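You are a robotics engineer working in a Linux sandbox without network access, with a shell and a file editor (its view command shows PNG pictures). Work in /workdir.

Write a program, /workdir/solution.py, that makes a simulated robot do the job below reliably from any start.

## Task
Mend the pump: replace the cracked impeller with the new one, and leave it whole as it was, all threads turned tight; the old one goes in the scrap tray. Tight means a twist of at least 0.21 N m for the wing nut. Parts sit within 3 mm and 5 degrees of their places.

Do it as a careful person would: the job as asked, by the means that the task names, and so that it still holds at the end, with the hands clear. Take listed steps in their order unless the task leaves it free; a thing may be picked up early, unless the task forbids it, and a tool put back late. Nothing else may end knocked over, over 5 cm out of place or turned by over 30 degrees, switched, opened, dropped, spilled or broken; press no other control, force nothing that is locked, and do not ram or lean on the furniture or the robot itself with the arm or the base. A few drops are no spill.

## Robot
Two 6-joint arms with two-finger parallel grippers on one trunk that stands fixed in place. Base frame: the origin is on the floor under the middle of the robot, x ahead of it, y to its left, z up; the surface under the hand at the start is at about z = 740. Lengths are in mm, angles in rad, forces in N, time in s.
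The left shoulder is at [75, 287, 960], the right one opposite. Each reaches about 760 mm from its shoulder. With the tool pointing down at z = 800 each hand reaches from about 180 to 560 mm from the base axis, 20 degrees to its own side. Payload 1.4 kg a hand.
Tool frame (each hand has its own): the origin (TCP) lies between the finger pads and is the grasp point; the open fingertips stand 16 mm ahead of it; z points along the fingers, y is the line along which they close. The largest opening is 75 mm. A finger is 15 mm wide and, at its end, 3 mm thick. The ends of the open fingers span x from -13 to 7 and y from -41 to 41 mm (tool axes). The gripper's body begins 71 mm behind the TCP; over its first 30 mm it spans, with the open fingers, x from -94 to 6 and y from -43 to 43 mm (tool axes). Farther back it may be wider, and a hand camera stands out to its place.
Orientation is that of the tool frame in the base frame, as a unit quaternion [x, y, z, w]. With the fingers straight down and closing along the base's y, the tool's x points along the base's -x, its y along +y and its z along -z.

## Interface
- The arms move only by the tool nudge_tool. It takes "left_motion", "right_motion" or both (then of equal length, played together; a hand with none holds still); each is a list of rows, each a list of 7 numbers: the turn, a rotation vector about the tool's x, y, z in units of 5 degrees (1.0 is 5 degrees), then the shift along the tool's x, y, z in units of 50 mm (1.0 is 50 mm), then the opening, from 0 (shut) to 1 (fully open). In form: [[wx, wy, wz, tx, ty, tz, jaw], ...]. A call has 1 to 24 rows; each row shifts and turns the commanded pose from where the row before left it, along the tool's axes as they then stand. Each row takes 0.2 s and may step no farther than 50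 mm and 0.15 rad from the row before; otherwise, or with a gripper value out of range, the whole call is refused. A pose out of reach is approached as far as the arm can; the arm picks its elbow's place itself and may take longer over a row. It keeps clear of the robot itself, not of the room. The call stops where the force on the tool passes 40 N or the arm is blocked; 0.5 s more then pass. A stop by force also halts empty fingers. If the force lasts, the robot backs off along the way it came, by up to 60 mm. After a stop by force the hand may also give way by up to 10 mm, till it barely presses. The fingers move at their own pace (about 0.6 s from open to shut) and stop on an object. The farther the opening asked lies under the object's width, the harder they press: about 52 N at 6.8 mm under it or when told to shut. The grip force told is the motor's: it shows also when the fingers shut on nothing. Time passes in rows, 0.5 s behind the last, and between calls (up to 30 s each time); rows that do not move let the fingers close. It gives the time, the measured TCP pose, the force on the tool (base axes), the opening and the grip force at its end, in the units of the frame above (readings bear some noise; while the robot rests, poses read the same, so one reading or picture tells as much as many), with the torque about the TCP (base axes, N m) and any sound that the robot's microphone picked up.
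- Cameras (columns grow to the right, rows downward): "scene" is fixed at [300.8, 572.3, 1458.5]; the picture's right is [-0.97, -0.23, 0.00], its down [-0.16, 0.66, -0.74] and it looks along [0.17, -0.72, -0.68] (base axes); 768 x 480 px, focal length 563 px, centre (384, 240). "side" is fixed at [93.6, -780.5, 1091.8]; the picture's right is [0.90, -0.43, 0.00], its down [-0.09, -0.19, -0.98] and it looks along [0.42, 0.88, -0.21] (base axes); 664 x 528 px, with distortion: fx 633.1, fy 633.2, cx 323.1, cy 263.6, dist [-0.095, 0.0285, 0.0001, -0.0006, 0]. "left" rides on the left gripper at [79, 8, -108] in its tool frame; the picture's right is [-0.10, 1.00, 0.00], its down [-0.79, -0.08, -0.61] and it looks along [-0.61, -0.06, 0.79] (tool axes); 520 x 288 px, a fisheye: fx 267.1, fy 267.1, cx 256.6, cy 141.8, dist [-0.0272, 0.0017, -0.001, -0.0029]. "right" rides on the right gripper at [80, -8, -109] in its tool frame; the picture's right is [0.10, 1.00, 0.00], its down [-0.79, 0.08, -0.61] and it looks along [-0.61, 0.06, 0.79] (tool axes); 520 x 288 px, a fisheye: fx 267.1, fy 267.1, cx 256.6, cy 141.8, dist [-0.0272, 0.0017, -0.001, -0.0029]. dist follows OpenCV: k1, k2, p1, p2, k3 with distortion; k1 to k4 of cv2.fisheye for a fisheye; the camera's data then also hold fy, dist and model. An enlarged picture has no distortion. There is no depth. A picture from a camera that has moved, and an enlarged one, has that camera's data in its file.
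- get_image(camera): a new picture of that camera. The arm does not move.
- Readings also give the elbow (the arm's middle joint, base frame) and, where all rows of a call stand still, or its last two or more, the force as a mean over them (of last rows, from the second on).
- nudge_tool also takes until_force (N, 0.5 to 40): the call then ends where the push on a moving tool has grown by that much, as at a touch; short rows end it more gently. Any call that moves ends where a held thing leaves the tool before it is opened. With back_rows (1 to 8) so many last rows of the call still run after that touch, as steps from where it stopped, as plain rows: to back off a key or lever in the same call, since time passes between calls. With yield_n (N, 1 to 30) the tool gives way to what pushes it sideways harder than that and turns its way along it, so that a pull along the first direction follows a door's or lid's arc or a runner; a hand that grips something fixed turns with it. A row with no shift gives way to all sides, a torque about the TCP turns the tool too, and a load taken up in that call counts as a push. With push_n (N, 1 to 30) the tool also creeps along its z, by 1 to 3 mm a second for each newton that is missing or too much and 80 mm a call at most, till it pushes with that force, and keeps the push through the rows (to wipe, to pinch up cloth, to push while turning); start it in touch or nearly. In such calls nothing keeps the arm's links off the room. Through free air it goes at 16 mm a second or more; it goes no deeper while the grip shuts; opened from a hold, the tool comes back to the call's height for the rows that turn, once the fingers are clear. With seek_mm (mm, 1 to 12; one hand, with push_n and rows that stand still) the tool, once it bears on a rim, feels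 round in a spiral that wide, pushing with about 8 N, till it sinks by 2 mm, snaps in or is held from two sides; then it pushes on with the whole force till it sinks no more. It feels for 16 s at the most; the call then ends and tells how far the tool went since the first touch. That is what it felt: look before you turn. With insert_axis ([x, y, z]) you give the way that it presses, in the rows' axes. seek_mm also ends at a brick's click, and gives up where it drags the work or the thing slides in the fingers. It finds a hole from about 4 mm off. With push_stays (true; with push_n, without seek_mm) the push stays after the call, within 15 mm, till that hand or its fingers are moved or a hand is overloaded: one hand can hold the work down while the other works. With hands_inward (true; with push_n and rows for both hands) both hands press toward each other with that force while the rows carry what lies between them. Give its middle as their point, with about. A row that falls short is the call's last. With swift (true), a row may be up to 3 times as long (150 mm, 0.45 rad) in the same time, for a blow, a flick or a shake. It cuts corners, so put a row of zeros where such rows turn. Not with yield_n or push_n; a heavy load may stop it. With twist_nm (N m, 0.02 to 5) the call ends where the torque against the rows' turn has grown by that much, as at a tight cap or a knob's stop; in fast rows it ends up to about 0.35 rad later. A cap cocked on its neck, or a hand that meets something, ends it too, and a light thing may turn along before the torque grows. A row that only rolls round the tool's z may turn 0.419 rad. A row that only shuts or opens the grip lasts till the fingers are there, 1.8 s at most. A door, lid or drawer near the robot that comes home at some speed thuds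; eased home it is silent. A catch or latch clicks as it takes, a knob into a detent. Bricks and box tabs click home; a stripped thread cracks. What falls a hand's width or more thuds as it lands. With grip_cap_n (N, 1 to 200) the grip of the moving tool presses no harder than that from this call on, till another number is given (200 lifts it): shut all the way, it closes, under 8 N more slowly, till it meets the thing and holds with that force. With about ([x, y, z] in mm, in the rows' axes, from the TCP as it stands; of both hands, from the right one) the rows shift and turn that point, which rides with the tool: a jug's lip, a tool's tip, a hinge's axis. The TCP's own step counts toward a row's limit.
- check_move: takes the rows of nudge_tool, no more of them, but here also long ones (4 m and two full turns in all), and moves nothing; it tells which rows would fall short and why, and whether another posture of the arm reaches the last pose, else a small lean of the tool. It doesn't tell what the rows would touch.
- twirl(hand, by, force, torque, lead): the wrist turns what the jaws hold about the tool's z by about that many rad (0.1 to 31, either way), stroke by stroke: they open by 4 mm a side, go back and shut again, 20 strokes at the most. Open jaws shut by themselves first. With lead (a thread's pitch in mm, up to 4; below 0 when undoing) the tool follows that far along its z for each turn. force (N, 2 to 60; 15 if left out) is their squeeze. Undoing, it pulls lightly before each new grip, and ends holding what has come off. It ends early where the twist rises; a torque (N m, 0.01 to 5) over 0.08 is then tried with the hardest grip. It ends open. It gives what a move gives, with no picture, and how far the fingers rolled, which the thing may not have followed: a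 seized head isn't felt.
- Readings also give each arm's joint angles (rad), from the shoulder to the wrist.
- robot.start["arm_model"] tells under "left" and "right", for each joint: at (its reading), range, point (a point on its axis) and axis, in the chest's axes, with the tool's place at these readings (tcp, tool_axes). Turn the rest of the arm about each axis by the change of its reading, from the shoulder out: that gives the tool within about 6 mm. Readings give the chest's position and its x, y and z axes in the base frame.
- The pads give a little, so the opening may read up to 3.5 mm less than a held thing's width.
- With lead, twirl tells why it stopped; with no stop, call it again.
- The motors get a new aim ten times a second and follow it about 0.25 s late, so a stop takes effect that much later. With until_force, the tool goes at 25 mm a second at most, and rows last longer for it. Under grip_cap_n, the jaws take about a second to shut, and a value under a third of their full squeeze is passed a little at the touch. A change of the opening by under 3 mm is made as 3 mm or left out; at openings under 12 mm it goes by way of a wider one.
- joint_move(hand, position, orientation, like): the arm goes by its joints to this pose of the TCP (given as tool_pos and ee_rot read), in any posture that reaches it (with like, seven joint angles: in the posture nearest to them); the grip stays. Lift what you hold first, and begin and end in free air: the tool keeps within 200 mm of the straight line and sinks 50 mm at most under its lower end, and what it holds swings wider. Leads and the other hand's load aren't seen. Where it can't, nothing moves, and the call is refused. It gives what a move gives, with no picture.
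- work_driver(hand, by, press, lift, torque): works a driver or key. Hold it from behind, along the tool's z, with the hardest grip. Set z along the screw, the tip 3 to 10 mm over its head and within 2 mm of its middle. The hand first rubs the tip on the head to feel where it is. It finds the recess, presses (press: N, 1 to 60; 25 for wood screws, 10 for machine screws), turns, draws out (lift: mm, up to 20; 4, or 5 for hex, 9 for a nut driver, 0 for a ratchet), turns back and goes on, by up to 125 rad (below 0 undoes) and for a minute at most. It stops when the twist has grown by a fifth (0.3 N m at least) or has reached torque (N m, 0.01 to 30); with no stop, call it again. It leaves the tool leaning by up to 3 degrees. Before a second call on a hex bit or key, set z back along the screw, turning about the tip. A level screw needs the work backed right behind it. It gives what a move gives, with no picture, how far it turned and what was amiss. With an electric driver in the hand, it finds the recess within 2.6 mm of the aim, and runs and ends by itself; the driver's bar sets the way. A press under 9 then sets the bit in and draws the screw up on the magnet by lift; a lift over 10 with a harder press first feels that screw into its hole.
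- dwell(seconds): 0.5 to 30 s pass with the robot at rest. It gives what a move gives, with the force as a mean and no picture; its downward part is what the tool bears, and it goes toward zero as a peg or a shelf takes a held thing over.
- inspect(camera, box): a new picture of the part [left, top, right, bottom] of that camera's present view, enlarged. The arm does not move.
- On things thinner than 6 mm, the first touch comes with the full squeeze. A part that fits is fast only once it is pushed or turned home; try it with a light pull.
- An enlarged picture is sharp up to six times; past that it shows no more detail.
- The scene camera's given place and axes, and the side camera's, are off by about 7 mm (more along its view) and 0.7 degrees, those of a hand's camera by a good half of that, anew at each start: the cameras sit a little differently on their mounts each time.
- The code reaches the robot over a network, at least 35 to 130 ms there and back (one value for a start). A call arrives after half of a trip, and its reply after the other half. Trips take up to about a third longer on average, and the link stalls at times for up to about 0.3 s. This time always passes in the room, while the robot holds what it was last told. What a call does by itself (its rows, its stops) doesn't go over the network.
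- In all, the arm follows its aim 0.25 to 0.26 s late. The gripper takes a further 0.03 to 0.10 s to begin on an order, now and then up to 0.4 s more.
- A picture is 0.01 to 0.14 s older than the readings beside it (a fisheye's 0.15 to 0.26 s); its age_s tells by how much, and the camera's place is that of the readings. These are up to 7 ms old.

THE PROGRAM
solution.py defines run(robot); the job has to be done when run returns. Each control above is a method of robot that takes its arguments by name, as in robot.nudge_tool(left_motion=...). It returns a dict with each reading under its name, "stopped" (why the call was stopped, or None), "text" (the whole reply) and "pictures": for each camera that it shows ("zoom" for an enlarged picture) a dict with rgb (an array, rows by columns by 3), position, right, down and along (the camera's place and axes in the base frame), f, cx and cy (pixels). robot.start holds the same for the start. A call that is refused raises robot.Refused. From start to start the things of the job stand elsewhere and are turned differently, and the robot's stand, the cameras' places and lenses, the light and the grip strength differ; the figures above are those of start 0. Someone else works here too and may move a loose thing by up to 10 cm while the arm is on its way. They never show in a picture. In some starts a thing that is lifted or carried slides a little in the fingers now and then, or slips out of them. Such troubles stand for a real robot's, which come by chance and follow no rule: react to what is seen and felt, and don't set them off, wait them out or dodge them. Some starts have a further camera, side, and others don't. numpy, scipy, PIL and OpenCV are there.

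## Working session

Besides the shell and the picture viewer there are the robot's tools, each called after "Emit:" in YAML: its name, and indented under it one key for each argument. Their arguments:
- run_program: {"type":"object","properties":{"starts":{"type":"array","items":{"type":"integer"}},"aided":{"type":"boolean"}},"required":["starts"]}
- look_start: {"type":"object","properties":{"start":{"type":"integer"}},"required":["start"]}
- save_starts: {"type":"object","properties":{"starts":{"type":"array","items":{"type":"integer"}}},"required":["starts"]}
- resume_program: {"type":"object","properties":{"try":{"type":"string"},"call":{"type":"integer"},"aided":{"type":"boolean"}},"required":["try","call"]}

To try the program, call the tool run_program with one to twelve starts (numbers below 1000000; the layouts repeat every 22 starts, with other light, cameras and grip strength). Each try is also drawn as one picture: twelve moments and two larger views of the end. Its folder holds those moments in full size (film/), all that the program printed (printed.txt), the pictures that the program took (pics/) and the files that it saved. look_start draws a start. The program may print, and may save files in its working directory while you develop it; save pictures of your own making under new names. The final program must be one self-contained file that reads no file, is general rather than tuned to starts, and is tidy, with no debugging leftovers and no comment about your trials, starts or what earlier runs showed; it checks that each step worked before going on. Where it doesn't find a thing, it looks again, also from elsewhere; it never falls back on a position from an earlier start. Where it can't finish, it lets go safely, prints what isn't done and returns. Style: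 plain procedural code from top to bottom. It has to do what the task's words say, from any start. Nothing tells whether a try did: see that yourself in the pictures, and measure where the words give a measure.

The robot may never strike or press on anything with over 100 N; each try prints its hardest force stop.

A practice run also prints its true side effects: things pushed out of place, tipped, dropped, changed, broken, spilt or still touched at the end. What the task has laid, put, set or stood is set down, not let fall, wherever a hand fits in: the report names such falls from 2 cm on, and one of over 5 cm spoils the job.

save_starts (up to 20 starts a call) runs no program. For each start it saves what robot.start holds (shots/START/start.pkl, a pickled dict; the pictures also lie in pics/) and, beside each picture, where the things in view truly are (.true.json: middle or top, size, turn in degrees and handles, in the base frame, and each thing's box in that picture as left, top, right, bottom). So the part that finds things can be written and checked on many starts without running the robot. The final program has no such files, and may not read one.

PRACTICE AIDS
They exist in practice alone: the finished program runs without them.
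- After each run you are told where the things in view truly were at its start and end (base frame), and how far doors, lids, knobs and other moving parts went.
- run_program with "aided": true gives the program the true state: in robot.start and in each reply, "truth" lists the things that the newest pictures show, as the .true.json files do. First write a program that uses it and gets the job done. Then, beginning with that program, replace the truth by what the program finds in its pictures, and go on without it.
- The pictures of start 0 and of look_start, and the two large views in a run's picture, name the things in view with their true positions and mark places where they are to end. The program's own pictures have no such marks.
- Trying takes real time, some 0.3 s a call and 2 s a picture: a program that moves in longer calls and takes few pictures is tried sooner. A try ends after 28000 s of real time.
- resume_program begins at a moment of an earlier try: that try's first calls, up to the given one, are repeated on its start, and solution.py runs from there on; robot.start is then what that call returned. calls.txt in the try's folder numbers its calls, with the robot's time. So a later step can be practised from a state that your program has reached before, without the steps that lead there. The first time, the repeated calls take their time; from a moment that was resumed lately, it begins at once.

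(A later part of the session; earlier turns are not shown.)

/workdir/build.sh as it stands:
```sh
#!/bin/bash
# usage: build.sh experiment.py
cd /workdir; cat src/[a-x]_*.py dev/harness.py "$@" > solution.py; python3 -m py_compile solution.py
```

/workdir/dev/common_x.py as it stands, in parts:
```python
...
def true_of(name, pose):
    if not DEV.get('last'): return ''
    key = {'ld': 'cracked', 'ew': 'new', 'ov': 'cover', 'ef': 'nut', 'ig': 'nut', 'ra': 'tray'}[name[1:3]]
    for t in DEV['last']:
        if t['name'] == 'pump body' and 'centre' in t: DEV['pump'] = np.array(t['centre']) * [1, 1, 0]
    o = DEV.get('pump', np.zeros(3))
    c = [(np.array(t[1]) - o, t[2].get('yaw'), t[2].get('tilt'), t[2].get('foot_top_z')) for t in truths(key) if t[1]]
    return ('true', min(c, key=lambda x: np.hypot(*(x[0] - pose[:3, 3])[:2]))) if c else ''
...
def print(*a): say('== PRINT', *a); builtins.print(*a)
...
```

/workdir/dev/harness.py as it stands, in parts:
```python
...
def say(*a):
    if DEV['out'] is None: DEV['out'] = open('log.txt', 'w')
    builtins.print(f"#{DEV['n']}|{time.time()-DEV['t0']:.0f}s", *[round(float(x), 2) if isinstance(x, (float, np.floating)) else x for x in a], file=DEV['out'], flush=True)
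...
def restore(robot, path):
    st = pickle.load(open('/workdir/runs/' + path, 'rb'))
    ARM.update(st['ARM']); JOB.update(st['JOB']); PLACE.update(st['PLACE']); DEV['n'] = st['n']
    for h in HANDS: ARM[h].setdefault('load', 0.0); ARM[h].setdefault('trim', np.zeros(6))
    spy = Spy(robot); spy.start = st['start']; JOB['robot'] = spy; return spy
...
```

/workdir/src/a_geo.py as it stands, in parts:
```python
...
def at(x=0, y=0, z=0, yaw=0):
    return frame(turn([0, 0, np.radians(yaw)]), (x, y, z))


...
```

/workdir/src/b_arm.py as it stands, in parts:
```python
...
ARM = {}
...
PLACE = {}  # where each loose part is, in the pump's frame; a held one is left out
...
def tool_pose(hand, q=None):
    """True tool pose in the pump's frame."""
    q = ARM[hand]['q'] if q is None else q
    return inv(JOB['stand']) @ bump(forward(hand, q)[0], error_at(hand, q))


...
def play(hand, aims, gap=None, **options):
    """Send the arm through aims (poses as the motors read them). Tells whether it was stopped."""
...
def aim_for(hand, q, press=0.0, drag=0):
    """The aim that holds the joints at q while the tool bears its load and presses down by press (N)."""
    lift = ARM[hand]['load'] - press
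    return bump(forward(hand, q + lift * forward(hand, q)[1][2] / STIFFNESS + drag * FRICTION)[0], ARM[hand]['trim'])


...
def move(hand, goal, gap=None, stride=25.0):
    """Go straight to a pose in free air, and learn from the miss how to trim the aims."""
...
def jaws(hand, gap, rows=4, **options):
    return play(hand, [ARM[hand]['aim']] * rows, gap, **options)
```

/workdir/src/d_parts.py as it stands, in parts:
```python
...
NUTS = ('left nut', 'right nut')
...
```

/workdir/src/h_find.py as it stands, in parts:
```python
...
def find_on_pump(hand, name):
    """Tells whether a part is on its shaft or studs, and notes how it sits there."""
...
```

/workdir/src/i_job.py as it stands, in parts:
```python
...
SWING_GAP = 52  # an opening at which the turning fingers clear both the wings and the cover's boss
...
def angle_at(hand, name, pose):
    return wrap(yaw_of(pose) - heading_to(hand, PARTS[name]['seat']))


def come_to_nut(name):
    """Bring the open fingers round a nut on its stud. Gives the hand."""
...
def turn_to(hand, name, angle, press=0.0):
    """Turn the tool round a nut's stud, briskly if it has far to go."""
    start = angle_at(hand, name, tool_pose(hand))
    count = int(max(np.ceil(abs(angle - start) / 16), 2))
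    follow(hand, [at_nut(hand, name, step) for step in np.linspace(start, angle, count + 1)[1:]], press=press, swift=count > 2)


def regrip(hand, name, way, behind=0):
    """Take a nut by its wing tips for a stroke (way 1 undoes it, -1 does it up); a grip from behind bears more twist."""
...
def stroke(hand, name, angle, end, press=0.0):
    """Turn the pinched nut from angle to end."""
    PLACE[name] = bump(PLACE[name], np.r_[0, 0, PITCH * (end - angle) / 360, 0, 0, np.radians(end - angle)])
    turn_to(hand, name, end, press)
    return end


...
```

Emit:
resume_program:
  try: "040_start141"
  call: 768
  aided: true

```text
start 141: the program ran to its end; ended at 1217 s after 78 calls; force stops 0; side effects: none; picture: runs/046_start141/film.png
truly, at the start (base frame, mm): new impeller middle [482.0, 141.0, 774.0], turned -108.0 degrees; pump cover middle [455.0, 0.0, 843.0], turned -90.0 degrees; wing nut middle [455.0, 58.0, 846.0], turned -90.0 degrees; wing nut middle [455.0, -58.0, 846.0], turned -90.0 degrees; scrap tray top [525.0, -230.0, 756.0], turned -90.0 degrees; pump body middle [455.0, 0.0, 801.0], turned -90.0 degrees; pump work board middle [455.0, 0.0, 750.0], turned -90.0 degrees; scrap tray middle [525.0, -230.0, 764.0], turned -90.0 degrees
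truly, at the end (base frame, mm): pump cover middle [454.0, 0.0, 844.0], turned -90.0 degrees; wing nut middle [455.0, 58.0, 846.0], turned 53.0 degrees; wing nut middle [455.0, -58.0, 847.0], turned 160.0 degrees; cracked impeller middle [527.0, -231.0, 778.0], turned -90.0 degrees; scrap tray top [525.0, -230.0, 756.0], turned -90.0 degrees; pump body middle [455.0, 0.0, 801.0], turned -90.0 degrees; pump work board middle [455.0, 0.0, 750.0], turned -90.0 degrees; pump leaflet middle [737.0, -86.0, 873.0], turned -88.0 degrees; scrap tray middle [525.0, -230.0, 764.0], turned -90.0 degrees; lamp work board middle [450.0, 0.0, 516.0], turned -90.0 degrees; masthead bulb middle [390.0, -160.0, 540.0], turned -90.0 degrees
right nut [(-17, -0.18), (-15, -0.3), (-13, -0.19), (-10, -0.09), (-8, -0.21), (-5, -0.26), (-2, -0.26), (0, -0.19), (3, -0.16), (5, -0.12), (8, -0.11), (11, -0.13), (13, -0.08), (16, -0.03), (18, -0.08), (21, -0.14), (23, -0.02), (26, -0.01), (29, -0.04), (31, -0.1), (34, -0.06), (36, -0.01)]
left nut [(-63, -0.23), (-60, -0.07), (-58, -0.24), (-55, -0.22), (-53, -0.26), (-50, -0.16), (-47, -0.13), (-45, -0.17), (-42, -0.12), (-40, -0.09), (-37, -0.13), (-35, -0.09), (-31, -0.05), (-30, -0.09), (-27, -0.08), (-24, -0.1), (-22, -0.09), (-19, -0.12), (-17, -0.13), (-14, -0.11), (-12, -0.08), (-9, -0.02)]
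```

```bash
cd /workdir; cat > dev/o5.py <<'E'
def run(robot):
    robot = restore(robot, CP)
    try:
        for name in NUTS * 2:
            hand = come_to_nut(name); angle = regrip(hand, name, -1, 7); T = []; y0 = true_of(name, PLACE[name]); a0 = angle
            for i in range(12):
                angle = stroke(hand, name, angle, max(angle - 2.5, -95)); a = ARM[hand]
                T.append((round(angle_at(hand, name, tool_pose(hand))), round(float(a['torque'][2] + np.cross(tool_pose(hand)[:3, 3] - PLACE[name][:3, 3], a['force'])[2] / 1000), 2), a['gap']))
                if len(T) > 1 and T[-1][1] + T[-2][1] > 0.8: break
            play(hand, [aim_for(hand, a['q'])] * 2); jaws(hand, SWING_GAP, 1); turn_to(hand, name, 0); move(hand, at(z=25) @ tool_pose(hand), stride=12); find_on_pump(hand, name)
            print(name, round(a0), T, y0[1][1], true_of(name, PLACE[name])[1][1])
    except Exception:
        import traceback; say(traceback.format_exc())
CP='040_start141/cp_768.pkl'
E
./build.sh dev/common_x.py dev/o5.py
```

```text
(no output)
```

Emit:
resume_program:
  try: "040_start141"
  call: 768
  aided: true

```text
start 141: the program ran to its end; ended at 1254 s after 99 calls; force stops 0; side effects: none; picture: runs/047_start141/film.png
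truly, at the start (base frame, mm): new impeller middle [482.0, 141.0, 774.0], turned -108.0 degrees; pump cover middle [455.0, 0.0, 843.0], turned -90.0 degrees; wing nut middle [455.0, 58.0, 846.0], turned -90.0 degrees; wing nut middle [455.0, -58.0, 846.0], turned -90.0 degrees; scrap tray top [525.0, -230.0, 756.0], turned -90.0 degrees; pump body middle [455.0, 0.0, 801.0], turned -90.0 degrees; pump work board middle [455.0, 0.0, 750.0], turned -90.0 degrees; scrap tray middle [525.0, -230.0, 764.0], turned -90.0 degrees
truly, at the end (base frame, mm): pump cover middle [454.0, 0.0, 843.0], turned -90.0 degrees; wing nut middle [455.0, 58.0, 846.0], turned -7.0 degrees; wing nut middle [455.0, -58.0, 847.0], turned 104.0 degrees; cracked impeller middle [527.0, -231.0, 778.0], turned -90.0 degrees; scrap tray top [525.0, -230.0, 756.0], turned -90.0 degrees; pump body middle [455.0, 0.0, 801.0], turned -90.0 degrees; pump work board middle [455.0, 0.0, 750.0], turned -90.0 degrees; scrap tray middle [525.0, -230.0, 764.0], turned -90.0 degrees; pump leaflet middle [737.0, -86.0, 873.0], turned -88.0 degrees; masthead bulb middle [390.0, -160.0, 540.0], turned -90.0 degrees; lamp work board middle [450.0, 0.0, 516.0], turned -90.0 degrees; lamp hood middle [367.0, -289.0, 533.0], turned -65.0 degrees
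left nut -51 [(-51, 0.3, 30.7), (-54, 0.29, 30.7), (-56, 0.33, 30.7), (-59, 0.3, 30.7), (-61, 0.43, 30.7), (-63, 0.37, 30.7), (-66, 0.42, 30.7), (-68, 0.48, 30.7)] 0.0 -7.0
right nut -5 [(-5, 0.23, 30.7), (-7, 0.41, 30.7), (-9, 0.56, 30.7)] 109.0 106.0
left nut -57 [(-58, 0.11, 30.7), (-59, 0.39, 30.7), (-61, 0.43, 30.7)] -7.0 -7.0
right nut -7 [(-8, 0.22, 30.7), (-9, 0.5, 30.7), (-12, 0.35, 30.7)] 106.0 104.0
```

```bash
cd /workdir; ls; wc -l src/*.py; cat build.sh; cat src/a_geo.py src/b_arm.py
```

```text
__pycache__
bak
build.sh
dev
pics
runs
shots
solution.py
src
start0
v
   74 src/a_geo.py
  249 src/b_arm.py
  263 src/c_vis.py
   78 src/d_parts.py
  170 src/e_look.py
  137 src/f_plan.py
  150 src/g_handle.py
  238 src/h_find.py
  320 src/i_job.py
 1679 total
#!/bin/bash
# usage: build.sh experiment.py
cd /workdir; cat src/[a-x]_*.py dev/harness.py "$@" > solution.py; python3 -m py_compile solution.py
from contextlib import suppress
from itertools import product

import cv2
import numpy as np
from scipy import ndimage
from scipy.spatial import ConvexHull
from scipy.spatial.transform import Rotation

# ---------------------------------------------------------------- frames


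def turn(vector):
    return cv2.Rodrigues(np.array(vector, float))[0]


def frame(rotation=np.eye(3), place=(0, 0, 0)):
    pose = np.eye(4)
    pose[:3, :3], pose[:3, 3] = rotation, place
    return pose


def at(x=0, y=0, z=0, yaw=0):
    return frame(turn([0, 0, np.radians(yaw)]), (x, y, z))


def inv(pose):
    return frame(pose[:3, :3].T, -pose[:3, :3].T @ pose[:3, 3])


def apply(pose, points):
    return np.asarray(points) @ pose[:3, :3].T + pose[:3, 3]


def bump(pose, step):
    """Shift a pose and turn it about its own origin, both in the outer axes."""
    return frame(turn(step[3:]) @ pose[:3, :3], pose[:3, 3] + step[:3])


def offset(goal, pose):
    """The step with which bump takes pose to goal."""
    return np.r_[goal[:3, 3] - pose[:3, 3], Rotation.from_matrix(goal[:3, :3] @ pose[:3, :3].T).as_rotvec()]


def line(start, goal, stride=30.0, swing=0.12):
    """Evenly spaced poses on the straight way, without the start."""
    step = offset(goal, start)
    count = int(np.ceil(max(np.linalg.norm(step[:3]) / stride, np.linalg.norm(step[3:]) / swing, 1e-6)))
    return [bump(start, step * (i + 1) / count) for i in range(count)]


def pointing(yaw, lean):
    """Tool axes: fingers down, leaning toward the heading yaw, closing across it (degrees)."""
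    return at(yaw=yaw) @ frame(turn([0, -np.radians(lean), 0]) @ np.diag([-1.0, 1, -1]))


def yaw_of(pose):
    return np.degrees(np.arctan2(-pose[0, 1], pose[1, 1]))


def tilt_of(pose):
    return np.degrees(np.arccos(np.clip(pose[2, 2], -1, 1)))


def wrap(angle, period=360):
    return (angle + period / 2) % period - period / 2


def lever(arm):
    """Maps a step of one point of a body to the step of the point that lies arm farther on."""
    matrix = np.eye(6)
    matrix[:3, 3:] = np.cross(np.eye(3), arm).T
    return matrix


# ---------------------------------------------------------------- arms

HANDS = ('left', 'right')
SIDE = {'left': 1, 'right': -1}
JOINTS = [0, 1, 3, 4, 5, 6]
FRICTION = np.array([4.5, 15, 7, 6, 7, 5]) / 1000  # how far each joint trails its aim, rad
STIFFNESS = np.array([80, 80, 80, 40, 12, 10]) * 1000  # N mm per rad
STRETCHED = 0.3  # the elbow's reading with the arm all but straight
ARM = {}
JOB = {}
PLACE = {}  # where each loose part is, in the pump's frame; a held one is left out


class Trouble(Exception):
    """A step did not work out."""


def forward(hand, q):
    """Tool pose as the motors read it, in the base frame, and its Jacobian."""
    arm = ARM[hand]
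    rotation, shift = JOB['chest'][:3, :3], JOB['chest'][:3, 3]
    axes, points = [], []
    for axis, point, angle in zip(arm['axes'], arm['points'], q - arm['zero']):
        axes.append(rotation @ axis)
        points.append(rotation @ point + shift)
        rotation = rotation @ turn(axis * angle)
        shift = points[-1] - rotation @ point
    pose = frame(rotation, shift) @ arm['tool']
    return pose, np.r_[np.cross(axes, pose[:3, 3] - points).T, np.array(axes).T]


def inverse(hand, goal, q):
    """Joint angles near q at which the motors read goal, or None."""
    for _ in range(25):
        pose, jacobian = forward(hand, q)
        change = np.linalg.lstsq(jacobian, offset(goal, pose), rcond=None)[0]
        q = q + change * min(1, 0.4 / max(abs(change).max(), 1e-9))
        if abs(change).max() < 1e-4:
            return q
    return None


# What parts the true tool pose from its reading: joint offsets, the stand and the tool's seat.
SPREAD = np.r_[[0.035] * 6, [12] * 3, [0.04] * 3, [2] * 3, [0.005] * 3]
LOCAL_SPREAD, LOCAL_RANGE = 0.004, 0.45
PLAY, PLAY_RANGE = 0.002, 0.25  # what holds for the newest sighting alone


def influence(pose, jacobian):
    return np.c_[jacobian, lever(pose[:3, 3] - [450, 0, 850]), np.kron(np.eye(2), pose[:3, :3])]


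def error_at(hand, q):
    """Step from the read to the true tool pose, as learnt from the pictures so far."""
    arm = ARM[hand]
    if not arm['sightings']:
        return np.zeros(6)
    pose, jacobian = forward(hand, q)
    near = np.exp(-0.5 * ((arm['seen_at'] - q) ** 2).sum(1) / LOCAL_RANGE ** 2)
    fresh = np.exp(-0.5 * ((arm['seen_at'][-1] - q) ** 2).sum() / PLAY_RANGE ** 2) * (PLAY / LOCAL_SPREAD) ** 2
    return influence(pose, jacobian) @ arm['overall'] + jacobian @ (near @ arm['local'] + fresh * arm['local'][-1])


def learn(hand, q, true_pose, noise):
    """Add a sighting of the true tool pose to the arm's error model, a Gaussian process."""
    arm = ARM[hand]
    pose, jacobian = forward(hand, q)
    axes = np.kron(np.eye(2), JOB['stand'][:3, :3])
    noise = axes @ noise @ axes.T + jacobian @ jacobian.T * PLAY ** 2
    arm['sightings'].append((q, offset(JOB['stand'] @ true_pose, pose), influence(pose, jacobian), noise))
    angles, errors, effects, noises = (np.array(column) for column in zip(*arm['sightings']))
    effect = effects.reshape(-1, len(SPREAD))
    near = np.exp(-0.5 * ((angles[:, None] - angles) ** 2).sum(2) / LOCAL_RANGE ** 2)
    kernel = effect * SPREAD ** 2 @ effect.T + LOCAL_SPREAD ** 2 * np.kron(near, np.ones((6, 6))) * (effect[:, :6] @ effect[:, :6].T)
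    for i, block in enumerate(noises):
        kernel[6 * i:6 * i + 6, 6 * i:6 * i + 6] += block
    weights = np.linalg.solve(kernel, errors.ravel())
    arm['seen_at'] = angles
    arm['overall'] = SPREAD ** 2 * (effect.T @ weights)
    arm['local'] = LOCAL_SPREAD ** 2 * np.einsum('nij,ni->nj', effects[:, :, :6], weights.reshape(-1, 6))


def tool_pose(hand, q=None):
    """True tool pose in the pump's frame."""
    q = ARM[hand]['q'] if q is None else q
    return inv(JOB['stand']) @ bump(forward(hand, q)[0], error_at(hand, q))


def joints_for(hand, goal, q=None):
    """Joint angles that truly bring the tool to goal (pump's frame), or None."""
    q = ARM[hand]['q'] if q is None else q
    for _ in range(3):
        q = inverse(hand, bump(JOB['stand'] @ goal, -error_at(hand, q)), q)
        if q is None:
            return None
    return q


def room(hand, q):
    """How far the joints are from their ends and the elbow from being stretched, rad."""
    if q is None:
        return -1.0
    low, high = ARM[hand]['range'].T
    return min((q - low).min(), (high - q).min(), 0.6 * (q[2] - STRETCHED))


def refined(hand, q, pose):
    """Joint angles as they were read, corrected by a pose that was read more finely."""
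    better = inverse(hand, pose, q)
    return q if better is None or abs(better - q).max() > 0.1 else better


def note(reply):
    """Take over the readings. Tells whether the arm was stopped or fell short."""
    for hand in HANDS:
        arm = ARM[hand]
        q = np.array(reply[hand + '_joint angles'])[JOINTS]
        arm['q'] = refined(hand, q, frame(forward(hand, q)[0][:3, :3], reply[hand + '_tool_pos']))
        arm['gap'], arm['grip'] = reply[hand + '_finger_gap'], reply[hand + '_grip_force']
        axes = JOB['stand'][:3, :3].T
        arm['force'], arm['torque'] = axes @ reply[hand + '_contact_force'], axes @ reply[hand + '_wrist_torque']
    return reply['stopped'] or 'out of reach' in reply['text']


def camera_frame(picture):
    axes = np.array([picture['right'], picture['down'], picture['along']]).T
    return frame(Rotation.from_matrix(axes).as_matrix(), picture['position'])


def set_up(robot):
    start = robot.start
    JOB.clear()
    JOB.update(robot=robot, stand=at(430), chest=frame(np.array(start['chest axes']).T, start['chest position']))
    for hand in HANDS:
        model = start['arm_model'][hand]
        axes = np.array(model['axis'])[JOINTS]
        ARM[hand] = dict(axes=axes / np.linalg.norm(axes, axis=1)[:, None], points=np.array(model['point'])[JOINTS],
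                         zero=np.array(model['at'])[JOINTS], range=np.array(model['range'])[JOINTS],
                         tool=frame(Rotation.from_matrix(np.array(model['tool_axes']).T).as_matrix(), model['tcp']),
                         sightings=[], jaw=1.0, holds=None, load=0.0, trim=np.zeros(6), adrift=False)
    note(start)
    for hand in HANDS:
        arm = ARM[hand]
        arm['aim'] = forward(hand, arm['q'])[0]
        arm['told_mount'] = inv(arm['aim']) @ camera_frame(start['pictures'][hand])
        arm['mount'] = arm['told_mount']


def play(hand, aims, gap=None, **options):
    """Send the arm through aims (poses as the motors read them). Tells whether it was stopped."""
    arm = ARM[hand]
    if gap is not None:
        arm['jaw'] = float(np.clip(gap / 75, 0, 1))
    poses = [arm['aim']]
    for aim in aims:
        poses += line(poses[-1], aim, *((135, 0.435) if options.get('swift') else (45, 0.145)))
    for first in range(0, len(poses) - 1, 24):
        part = poses[first:first + 25]
        steps = [offset(inv(a) @ b, np.eye(4)).round(8) for a, b in zip(part, part[1:])]
        rows = [[*(np.degrees(step[3:]) / 5).tolist(), *(step[:3] / 50).tolist(), arm['jaw']] for step in steps]
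        stopped = note(JOB['robot'].nudge_tool(**{hand + '_motion': rows}, **options))
        arm['aim'] = part[-1]
        if stopped:
            arm.update(aim=aim_for(hand, arm['q']), adrift=True)
        if arm['holds'] and arm['gap'] < 2:
            raise Trouble('the %s slipped out of the fingers' % release(hand))
        if stopped:
            return True
    return False


def release(hand):
    """Note that the held part stays behind. Gives its name."""
    arm = ARM[hand]
    name = arm['holds']
    PLACE[name] = tool_pose(hand) @ arm['grasp']
    arm.update(holds=None, load=0.0)
    return name


def settle(hand):
    """After a stop the aim is known only roughly: in free air, give the arm a new one outright."""
    arm = ARM[hand]
    if arm['adrift']:
        aim, like = aim_for(hand, arm['q']), np.insert(arm['q'], 2, 0)
        with suppress(JOB['robot'].Refused):
            note(JOB['robot'].joint_move(hand=hand, position=aim[:3, 3].tolist(), like=like.tolist(),
                                         orientation=Rotation.from_matrix(aim[:3, :3]).as_quat().tolist()))
            arm.update(aim=aim, adrift=False)


def aim_for(hand, q, press=0.0, drag=0):
    """The aim that holds the joints at q while the tool bears its load and presses down by press (N)."""
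    lift = ARM[hand]['load'] - press
    return bump(forward(hand, q + lift * forward(hand, q)[1][2] / STIFFNESS + drag * FRICTION)[0], ARM[hand]['trim'])


def lead(hand, angles, press=0.0):
    """Aims that run ahead of a way through the joint angles by what friction holds back, and rest at its end."""
    aims, last, drag = [], ARM[hand]['q'], np.zeros(6)
    for q in angles:
        drag = np.clip(drag + (q - last) / (0.35 * FRICTION), -1, 1)
        aims.append(aim_for(hand, q, press, drag))
        last = q
    return aims + [aims[-1], aim_for(hand, last, press)]


def shoulder(hand):
    return apply(inv(JOB['stand']) @ JOB['chest'], ARM[hand]['points'][0])[:2]


def heading_to(hand, pose):
    """The heading from a hand's shoulder to a pose."""
    x, y = pose[:2, 3] - shoulder(hand)
    return np.degrees(np.arctan2(y, x))


def trace(hand, poses):
    """Joint angles along the poses. Where the arm is too short for one, the tool leans outward as far as it takes."""
    angles = [ARM[hand]['q']]
    for pose in poses:
        axis = at(yaw=heading_to(hand, pose))[:3, 1]
        ways = (joints_for(hand, bump(pose, np.r_[0, 0, 0, -np.radians(lean) * axis]), angles[-1]) for lean in np.arange(0, 25, 0.7))
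        q = next((q for q in ways if room(hand, q) > 0.06), None)
        if q is None:
            raise Trouble('a pose is out of the %s hand\'s reach' % hand)
        angles.append(q)
    return angles[1:]


def follow(hand, poses, gap=None, press=0.0, **options):
    """Move the tool through true poses in the pump's frame."""
    return play(hand, lead(hand, trace(hand, poses), press), gap, **options)


def move(hand, goal, gap=None, stride=25.0):
    """Go straight to a pose in free air, and learn from the miss how to trim the aims."""
    arm = ARM[hand]
    angles = trace(hand, line(tool_pose(hand), goal, stride))
    if play(hand, lead(hand, angles), gap):
        raise Trouble('something is in the %s hand\'s way' % hand)
    miss = offset(forward(hand, angles[-1])[0], forward(hand, arm['q'])[0])
    arm['trim'] = arm['trim'] + 0.5 * miss / max(np.linalg.norm(miss[:3]) / 10, 1)


def jaws(hand, gap, rows=4, **options):
    return play(hand, [ARM[hand]['aim']] * rows, gap, **options)
```

```bash
cd /workdir; cat src/c_vis.py src/d_parts.py
```

```text
# ---------------------------------------------------------------- shapes and edges


def ring(radius, z, x=0, y=0, count=48, phase=0):
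    angles = np.arange(count) * 2 * np.pi / count + phase
    return np.c_[x + radius * np.cos(angles), y + radius * np.sin(angles), np.full(count, z)]


def box(half_x, half_y, low, high, x=0, y=0):
    return np.array([[x + a * half_x, y + b * half_y, z] for a in (-1, 1) for b in (-1, 1) for z in (low, high)], float)


def solid(*corners, outlined=True, creased=True, filled=True):
    """The convex body round these corners. Its outline and its creases may show; if it is filled, it hides things and is in their way."""
    points = np.vstack(corners).astype(float)
    hull = ConvexHull(points)
    planes = hull.equations
    edges = np.array([(face[k - 1], face[k - 2], i, other[k]) for i, (face, other) in enumerate(zip(hull.simplices, hull.neighbors))
                      for k in range(3) if other[k] > i and planes[i, :3] @ planes[other[k], :3] < 1 - 1e-7])
    return dict(starts=points[edges[:, 0]], ends=points[edges[:, 1]], near=planes[edges[:, 2]], far=planes[edges[:, 3]],
                planes=np.unique(planes.round(6), axis=0), middle=points.mean(0),
                radius=np.linalg.norm(points - points.mean(0), axis=1).max(), outlined=outlined, creased=creased, filled=filled)


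def placed(solids, pose):
    back = np.linalg.inv(pose)
    return [dict(body, **{key: apply(pose, body[key]) for key in ('starts', 'ends', 'middle')},
                 **{key: body[key] @ back for key in ('near', 'far', 'planes')}) for body in solids]


def edge_points(solids, count):
    return np.vstack([np.linspace(body['starts'], body['ends'], count).reshape(-1, 3) for body in solids])


def hidden(solids, eye, points, margin=0.15):
    """Which of the points lie behind one of the solids."""
    behind = np.zeros(len(points), bool)
    rays = (points - eye) / np.linalg.norm(points - eye, axis=1)[:, None]
    for body in solids:
        way = body['middle'] - eye
        which = np.flatnonzero(~behind & (way @ way - (rays @ way) ** 2 < body['radius'] ** 2))
        if body['filled'] and len(which):
            planes = body['planes']
            a = planes[:, :3] @ eye + planes[:, 3] + margin
            b = points[which] @ planes[:, :3].T + planes[:, 3] + margin
            crossing = a / np.where(a == b, 1e-9, a - b)
            enters = np.where((a > 0) & (b <= 0), crossing, 0).max(1)
            leaves = np.where((a <= 0) & (b > 0), crossing, 1).min(1)
            behind[which] = (enters < leaves) & ~((a > 0) & (b > 0)).any(1)
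    return behind


def outline(solids, eye, spacing):
    """Points on the visible outlines and creases, spacing rad apart, and the edges' directions."""
    points, directions = [], []
    for body in solids:
        if body['outlined']:
            near, far = (body[key][:, :3] @ eye + body[key][:, 3] > 0 for key in ('near', 'far'))
            sharp = body['creased'] & ((body['near'][:, :3] * body['far'][:, :3]).sum(1) < 0.8)
            shown = (near != far) | (near & far & sharp)
            starts, spans = body['starts'][shown], (body['ends'] - body['starts'])[shown]
            rays = starts + spans / 2 - eye
            lengths = np.linalg.norm(np.cross(spans, rays), axis=1) / (rays ** 2).sum(1) / spacing
            sums = np.r_[0, np.cumsum(lengths)]
            marks = np.arange(0.5, sums[-1])
            edge = np.searchsorted(sums, marks) - 1
            points.append(starts[edge] + spans[edge] * ((marks - sums[edge]) / lengths[edge])[:, None])
            directions.append(spans[edge] / np.linalg.norm(spans[edge], axis=1)[:, None])
    points, directions = np.vstack(points), np.vstack(directions)
    free = ~hidden(solids, eye, points)
    return points[free], directions[free]


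def project(picture, points):
    """Pixels of points given in the camera's frame."""
    radius = np.maximum(np.hypot(points[..., 0], points[..., 1]), 1e-9)
    if picture.get('model') == 'fisheye':
        angle = np.arctan2(radius, points[..., 2])
        scale = angle * np.polyval([*picture['dist'][::-1], 1], np.minimum(angle ** 2, 2)) / radius
    else:
        scale = 1 / np.maximum(points[..., 2], 1e-3)
    return np.stack([picture['cx'] - 0.5 + picture['f'] * points[..., 0] * scale,
                     picture['cy'] - 0.5 + picture.get('fy', picture['f']) * points[..., 1] * scale], -1)


def rays_of(picture, pixels):
    """Unit rays through pixels, in the camera's frame."""
    flat = (np.asarray(pixels, float) + 0.5 - [picture['cx'], picture['cy']]) / [picture['f'], picture.get('fy', picture['f'])]
    radius = np.maximum(np.linalg.norm(flat, axis=-1, keepdims=True), 1e-9)
    angle = np.arctan(radius)
    if picture.get('model') == 'fisheye':
        for _ in range(6):
            angle = radius / np.polyval([*picture['dist'][::-1], 1], angle ** 2)
    return np.concatenate([flat / radius * np.sin(angle), np.cos(angle)], -1)


def in_view(picture, points):
    pixels = project(picture, points)
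    inside = (points[..., 2] > 10) & (pixels > 4).all(-1) & (pixels < np.array(picture['rgb'].shape[1::-1]) - 5).all(-1)
    return pixels, inside


def slopes(picture, blur):
    """Gradients of brightness and of two colour contrasts along the columns and the rows."""
    if ('slopes', blur) not in picture:
        red, green, blue = np.sqrt(cv2.GaussianBlur(picture['rgb'].astype(np.float32), (0, 0), blur) + 8).transpose(2, 0, 1)
        layers = np.dstack([(red + green + blue) / 3, (red - blue) * 1.2, red + blue - 2 * green])
        picture['slopes', blur] = cv2.Sobel(layers, -1, 1, 0, scale=1 / 8), cv2.Sobel(layers, -1, 0, 1, scale=1 / 8)
    return picture['slopes', blur]


def contrast(picture):
    return np.sqrt(sum((layer ** 2).sum(2) for layer in slopes(picture, 1.0)))


def warmth(picture, pixels):
    """How much redder than blue a picture is at these pixels, as a logarithm."""
    red, _, blue = np.log(cv2.GaussianBlur(picture['rgb'].astype(np.float32), (0, 0), 1.5) + 10).transpose(2, 0, 1)
    return ndimage.map_coordinates(red - blue, [pixels[..., 1], pixels[..., 0]], order=1)


def model_edges(picture, solids, pose, others, spacing):
    """Edge points of solids at pose that the picture can show: points, pixels and normals."""
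    camera = picture['pose']
    points, directions = outline(solids, apply(inv(pose), camera[:3, 3]), spacing / picture['f'])
    points, directions = apply(pose, points), directions @ pose[:3, :3].T
    pixels, inside = in_view(picture, apply(inv(camera), points))
    inside[inside] = ~hidden(others, camera[:3, 3], points[inside])
    points, directions, pixels = points[inside], directions[inside], pixels[inside]
    along = project(picture, apply(inv(camera), points + 0.1 * directions)) - pixels
    return points, pixels, along[:, ::-1] * [1, -1] / np.maximum(np.linalg.norm(along, axis=1), 1e-9)[:, None]


def nearest_edges(picture, pixels, normals, reach, brighter=False):
    """Distance along each normal to the likeliest edge, and how clear that edge is (0 to 1)."""
    steps = np.arange(-reach, reach + 0.01, 0.5)
    columns, rows = (pixels.T[:, :, None] + normals.T[:, :, None] * steps).astype(np.float32)
    dx, dy = (cv2.remap(layer, columns, rows, cv2.INTER_CUBIC) for layer in slopes(picture, picture['blur']))
    nx, ny = normals.T[:, :, None, None]
    across, along = dx * nx + dy * ny, dx * ny - dy * nx
    if brighter:
        strength = clear = np.maximum(across[..., 0], 0)
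        score = strength[:, 1:-1]
    else:
        strength = np.sqrt((across ** 2).sum(2))
        clear = np.sqrt(np.maximum(strength ** 2 - 4 * (along ** 2).sum(2), 0))
        score = (clear / (clear + 0.3) * np.exp(-0.5 * (steps / (0.6 * reach)) ** 2))[:, 1:-1]
    peak = (strength[:, 1:-1] > strength[:, :-2]) & (strength[:, 1:-1] >= strength[:, 2:])
    i, j = np.arange(len(pixels)), (score * peak).argmax(1)
    before, top, after = strength[i, j], strength[i, j + 1], strength[i, j + 2]
    distance = steps[j + 1] + 0.5 * np.clip(0.5 * (before - after) / np.minimum(before - 2 * top + after, -1e-6), -0.5, 0.5)
    return distance, np.clip((clear[i, j + 1] * peak[i, j] - 0.06) / 0.25, 0, 1)


def edge_rates(picture, points, pixels, normals, origin):
    """Pixels that each edge point moves along its normal for a step of the body about origin."""
    back = inv(picture['pose'])
    rates = np.stack([((project(picture, apply(back, points + 0.01 * axis)) - pixels) * normals).sum(1) / 0.01 for axis in np.eye(3)], 1)
    return np.c_[rates, np.cross(points - origin, rates)]


def robust_step(rates, distances, weights, reach, stiffness, drift):
    step = np.zeros(6)
    for i in range(8):
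        trust = weights / (1 + ((distances - rates @ step) / max(0.5 * reach * 0.75 ** i, 0.6)) ** 2) ** 2 / 6
        information = rates.T @ (rates * trust[:, None]) + stiffness
        step = np.linalg.solve(information, rates.T @ (trust * distances) - stiffness @ drift)
    return step, information


def fit(pictures, solids, pose, spread, others=(), reaches=(8, 6, 4, 3, 3), expected=None):
    """Lay solids on the pictures' edges. spread: its columns are the steps by which pose may be off.
    Gives the pose, the share of edge points that were found, and the pose's covariance."""
    expected = pose if expected is None else expected
    stiffness = np.linalg.inv(spread @ spread.T)
    share, information = 0.0, stiffness
    for reach in reaches:
        found = []
        for picture in pictures:
            points, pixels, normals = model_edges(picture, solids, pose, [*others, *picture['hand']], 4)
            if len(points):
                found.append((edge_rates(picture, points, pixels, normals, pose[:3, 3]), *nearest_edges(picture, pixels, normals, reach)))
        if sum(len(rates) for rates, _, _ in found) < 12:
            return pose, 0.0, np.linalg.inv(stiffness)
        rates, distances, weights = (np.concatenate(column) for column in zip(*found))
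        step, information = robust_step(rates, distances, weights, reach, stiffness, offset(pose, expected))
        pose = bump(pose, step)
        share = (weights * (abs(distances - rates @ step) < 1.2)).mean()
    return pose, share, np.linalg.inv(information)


def edge_maps(picture):
    """For each of 12 directions, how near each pixel is to an edge with that normal."""
    if 'maps' not in picture:
        dx, dy = slopes(picture, 1.5)
        maps = []
        for angle in np.arange(12) * np.pi / 12:
            nx, ny = np.cos(angle), np.sin(angle)
            clear = np.sqrt(np.maximum(((dx * nx + dy * ny) ** 2 - 4 * (dx * ny - dy * nx) ** 2).sum(2), 0))
            maps.append(cv2.GaussianBlur((clear / (clear + 0.2)).astype(np.float32), (0, 0), 1.5))
        picture['maps'] = np.array(maps)
    return picture['maps']


def direction_of(normals):
    return np.round(np.arctan2(normals[:, 1], normals[:, 0]) / np.pi * 12).astype(int) % 12


def balance(normals):
    """Weights by which many edge points of one direction count for little more than a few."""
    return np.bincount(direction_of(normals))[direction_of(normals)] ** -0.5


def known_edges(picture, solids):
    """For each of the 12 directions, the pixels next to an edge of the solids with about that normal."""
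    _, pixels, normals = model_edges(picture, solids, np.eye(4), [], 1)
    columns, rows = pixels.round().astype(int).T
    known = np.zeros((12, *picture['rgb'].shape[:2]), bool)
    known[direction_of(normals), rows, columns] = True
    return ndimage.maximum_filter(known, (3, 5, 5), mode=('wrap', 'nearest', 'nearest'))


def sketch(picture, others, scale):
    """An enlarged picture at a coarser scale. Its edge maps leave out what the others account for, and rate clutter low."""
    small = dict(rgb=cv2.resize(picture['rgb'], None, fx=scale, fy=scale, interpolation=cv2.INTER_AREA), blur=0.8,
                 pose=picture['pose'], hand=picture['hand'], **{key: picture[key] * scale for key in ('f', 'cx', 'cy')})
    dx, dy = slopes(picture, 1.5)
    layer = (dx ** 2 + dy ** 2).argmax(2)[..., None]
    dx, dy = (np.take_along_axis(slope, layer, 2)[..., 0] for slope in (dx, dy))
    rows, columns = np.nonzero(cv2.Canny(np.int16(1000 * dx), np.int16(1000 * dy), 70, 140, L2gradient=True))
    direction = direction_of(np.c_[dx[rows, columns], dy[rows, columns]])
    strange = ~known_edges(picture, others)[direction, rows, columns]
    blank = np.ones((12, *small['rgb'].shape[:2]), np.uint8)
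    rows, columns = (np.minimum((pixels + 0.5) * scale, size - 1).astype(int) for pixels, size in zip((rows, columns), blank.shape[1:]))
    for aside in (-1, 0, 1):
        blank[(direction[strange] + aside) % 12, rows[strange], columns[strange]] = 0
    maps = np.exp(-0.5 * (np.array([cv2.distanceTransform(plane, cv2.DIST_L2, 3) for plane in blank]).clip(0, 20) / 2) ** 2)
    return dict(small, maps=maps - ndimage.gaussian_filter(maps, (0, 7, 7)))


def scores(picture, edges, origin, steps):
    """How well each edge point lies on the picture's edges after each of the steps about origin."""
    points, _, normals = edges
    moved = (points - origin) @ Rotation.from_rotvec(steps[:, 3:]).as_matrix().transpose(0, 2, 1) + origin + steps[:, None, :3]
    pixels, inside = in_view(picture, apply(inv(picture['pose']), moved))
    pixels = np.round(pixels * inside[..., None]).astype(int)
    return edge_maps(picture)[direction_of(normals), pixels[..., 1], pixels[..., 0]] * inside


def hunt(picture, solids, pose, spread, others=(), count=2500):
    """Random search for a pose near enough for fit to take over."""
    edges = model_edges(picture, solids, pose, [*others, *picture['hand']], 7)
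    if len(edges[0]) < 12:
        return pose
    edges = [column[::len(column) // 250 + 1] for column in edges]
    chance = np.random.default_rng(0)
    steps = np.r_[np.zeros((1, 6)), chance.normal(size=(count, 6)) @ spread.T]
    for i in range(7):
        best = steps[np.argsort(-scores(picture, edges, pose[:3, 3], steps).mean(1))[:30]]
        steps = np.r_[best, np.repeat(best, 20, 0) + chance.normal(size=(600, 6)) @ spread.T * 0.3 * 0.7 ** i]
    return bump(pose, best[0])


# ---------------------------------------------------------------- the parts, in mm

MAT, PLATE, SEAT = 752.0, 761.0, 832.0  # heights of the board's mat, the pump's base plate and the housing's top


def pipe(sign, *sections):
    return solid(*(ring(radius, sign * x, count=24)[:, [2, 0, 1]] + [0, 0, 815] for radius, x in sections))


def pump_body():
    parts = [solid(box(65, 85, MAT, PLATE)), solid(ring(39.8, PLATE), ring(39.8, 767.2)),
             solid(ring(21, 767.2), ring(21, 794.2)), solid(ring(38, 794.2), ring(38, SEAT)),
             mark(35.5, SEAT), mark(33.25, SEAT), mark(31.1, SEAT),
             solid(*(ring(radius, z, count=6, phase=np.pi / 2) for radius, z in ((5.83, 826), (5.83, 834.3), (4.65, 836.2))))]
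    for s in (-1, 1):
        parts += [pipe(s, (12.76, 30), (12.76, 47.2)), pipe(s, (9.8, 47.2), (9.8, 53.2)), pipe(s, (10.9, 53.2), (9.16, 67.4)),
                  solid(*(box(x, 0, 822.6, SEAT, y=s * y) for x, y in ((14.9, 34), (8.9, 61.9), (4, 67)))),
                  solid(*(ring(radius, z, 0, s * 58, 16) for radius, z in ((2.95, SEAT), (2.95, 848.4), (2, 850.3))))]
        parts += [solid(*(ring(4.6, z, s * 23.4, t * 23.4, 6) for z in (767.2, 772.4))) for t in (-1, 1)]
    return parts


def finger_shapes(gap):
    tip = [[x, y, 16] for x in (-6.4, 4.95) for y in (0, 2.95)] + [[4.81, y, 14] for y in (0, 3.37)]
    knee = [[4.99, 0.25, -10.94], [4.99, 7.71, -10.94], [-29.4, 0.25, -10.94], [-29.4, 2, -10.94]]
    root = [[5.28, 2.16, -35], [5.28, 17.54, -35], [-42.9, 2.16, -35], [-42.9, 4, -35]]
    return [solid((np.array(corners) + [0, gap / 2, 0]) * [1, s, 1]) for s in (-1, 1) for corners in (tip + knee, knee + root)]


def hand_shapes(gap):
    """Somewhat more than the gripper hides from its own camera."""
    tip, knee, root = box(7, 3.5, 17.5, 17.5, -0.5, 1.5), box(19, 5.5, -11, -11, -12, 4), box(52, 18, -60, -60, -42, 16)
    return [solid((np.r_[a, b] + [0, gap / 2, 0]) * [1, s, 1]) for s in (-1, 1) for a, b in ((tip, knee), (knee, root))] + \
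        [solid(box(52, 60, -130, -55, -42))]


def mark(radius, z, y=0, count=32, phase=0):
    """The rim of a hole or of a flat ring."""
    return solid(ring(radius, z - 0.1, 0, y, count, phase), ring(radius, z + 0.05, 0, y, count, phase), filled=False)


def impeller():
    vane = [solid(box(1.75, 6.5, 0, 29.1, y=19.5)), solid(ring(2.7, 0, 0, 25.9, 12), ring(2.7, 29.1, 0, 25.9, 12))]
    return [solid(ring(14.15, 0, count=24), ring(14.15, 29.1, count=24)), mark(6, 44, count=6, phase=np.pi / 2),
            solid(ring(10, 29.1, count=24), ring(10, 43.6, count=24), ring(9.55, 44, count=24)),
            *(body for k in range(6) for body in placed(vane, at(yaw=60 * k)))]


def tray():
    walls = [solid(box(*half, 0, 25, *(s * np.array(place))), outlined=False) for s in (-1, 1) for half, place in (((1, 54), (48, 0)), ((44, 1), (0, 58)))]
    corners = [ring(8, z, a * 41.8, b * 51.8, 12) for z in (0.6, 24.4) for a in (-1, 1) for b in (-1, 1)]
    return walls + [solid(box(44, 54, 0, 4), outlined=False), solid(*corners, creased=False, filled=False)]


BODY = pump_body()
LEANS = (15, 5, 25, 35)  # of the tool; at about 15 degrees a push passes through the wrist and does not cock the part
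WING = ((5.2, 2.1), (14.25, 7.45), (16, 12.8), (16, 19.15), (13.1, 21), (9.05, 19.1), (5.2, 8.6))

# A part's frame has its origin in the middle of its foot. symmetry: the turn after which it looks the same.
# It is gripped at the height grip_at, from one of the headings; the opening then lies within gaps.
# On the pump, it touches shaft or studs at the height meets, and may be turned to and fro by wiggle to find them.
NUT = dict(solids=[solid(ring(7.55, 0, count=24), ring(7.55, 10.1, count=24)), mark(4.4, 10.1),
                   *(solid(*(box(1.8, 0, z, z, y=s * y) for y, z in WING)) for s in (-1, 1))],
           radius=17, height=21, symmetry=180, weight=0.1, grip_at=15.5, headings=(0, 180), gaps=(28, 34),
           warmth=(-0.4, 0.6), squashes=(), meets=850.3, wiggle=0, push=6, pull=8, stops=(0, 3, 6, 14), rests_at=6, topples=122, fitting_leans=LEANS)
COVER = dict(solids=[solid(*(ring(radius, z, 0, y) for z in (0, 4) for radius, y in ((38, 0), (9.86, 58), (9.86, -58)))),
                     solid(ring(15.37, 4), ring(15.37, 20.8), ring(13.2, 23)), mark(3.8, 4, 58), mark(3.8, 4, -58)],
             radius=68, height=23, symmetry=180, weight=2.7, grip_at=16, headings=range(0, 360, 30), gaps=(27, 33),
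             warmth=(-0.1, 9), squashes=(), meets=850.3, wiggle=1, push=6, pull=30, stops=(0, 6, 12, 18), rests_at=0, topples=102, fitting_leans=LEANS)
IMPELLER = dict(solids=impeller(), radius=29, height=44, symmetry=60, weight=0.7, grip_at=43, headings=range(30, 390, 60),
                gaps=(9, 20), squashes=np.arange(0, 0.41, 0.02), meets=836.2, wiggle=3, push=34,
                pull=36, stops=(0, 7, 14, 21, 28, 34), rests_at=0, topples=112, fitting_leans=(15, 9))
NUTS = ('left nut', 'right nut')
PARTS = {'left nut': dict(NUT, seat=at(0, 58, 836)), 'right nut': dict(NUT, seat=at(0, -58, 836)),
         'cover': dict(COVER, seat=at(z=SEAT)), 'old impeller': dict(IMPELLER, seat=at(z=802), warmth=(-0.1, 0.8)),
         'new impeller': dict(IMPELLER, seat=at(z=802), warmth=(-9, -0.1)),
         'tray': dict(solids=tray(), radius=78, height=25, symmetry=180, warmth=(0.6, 9), sure=0.6)}
```

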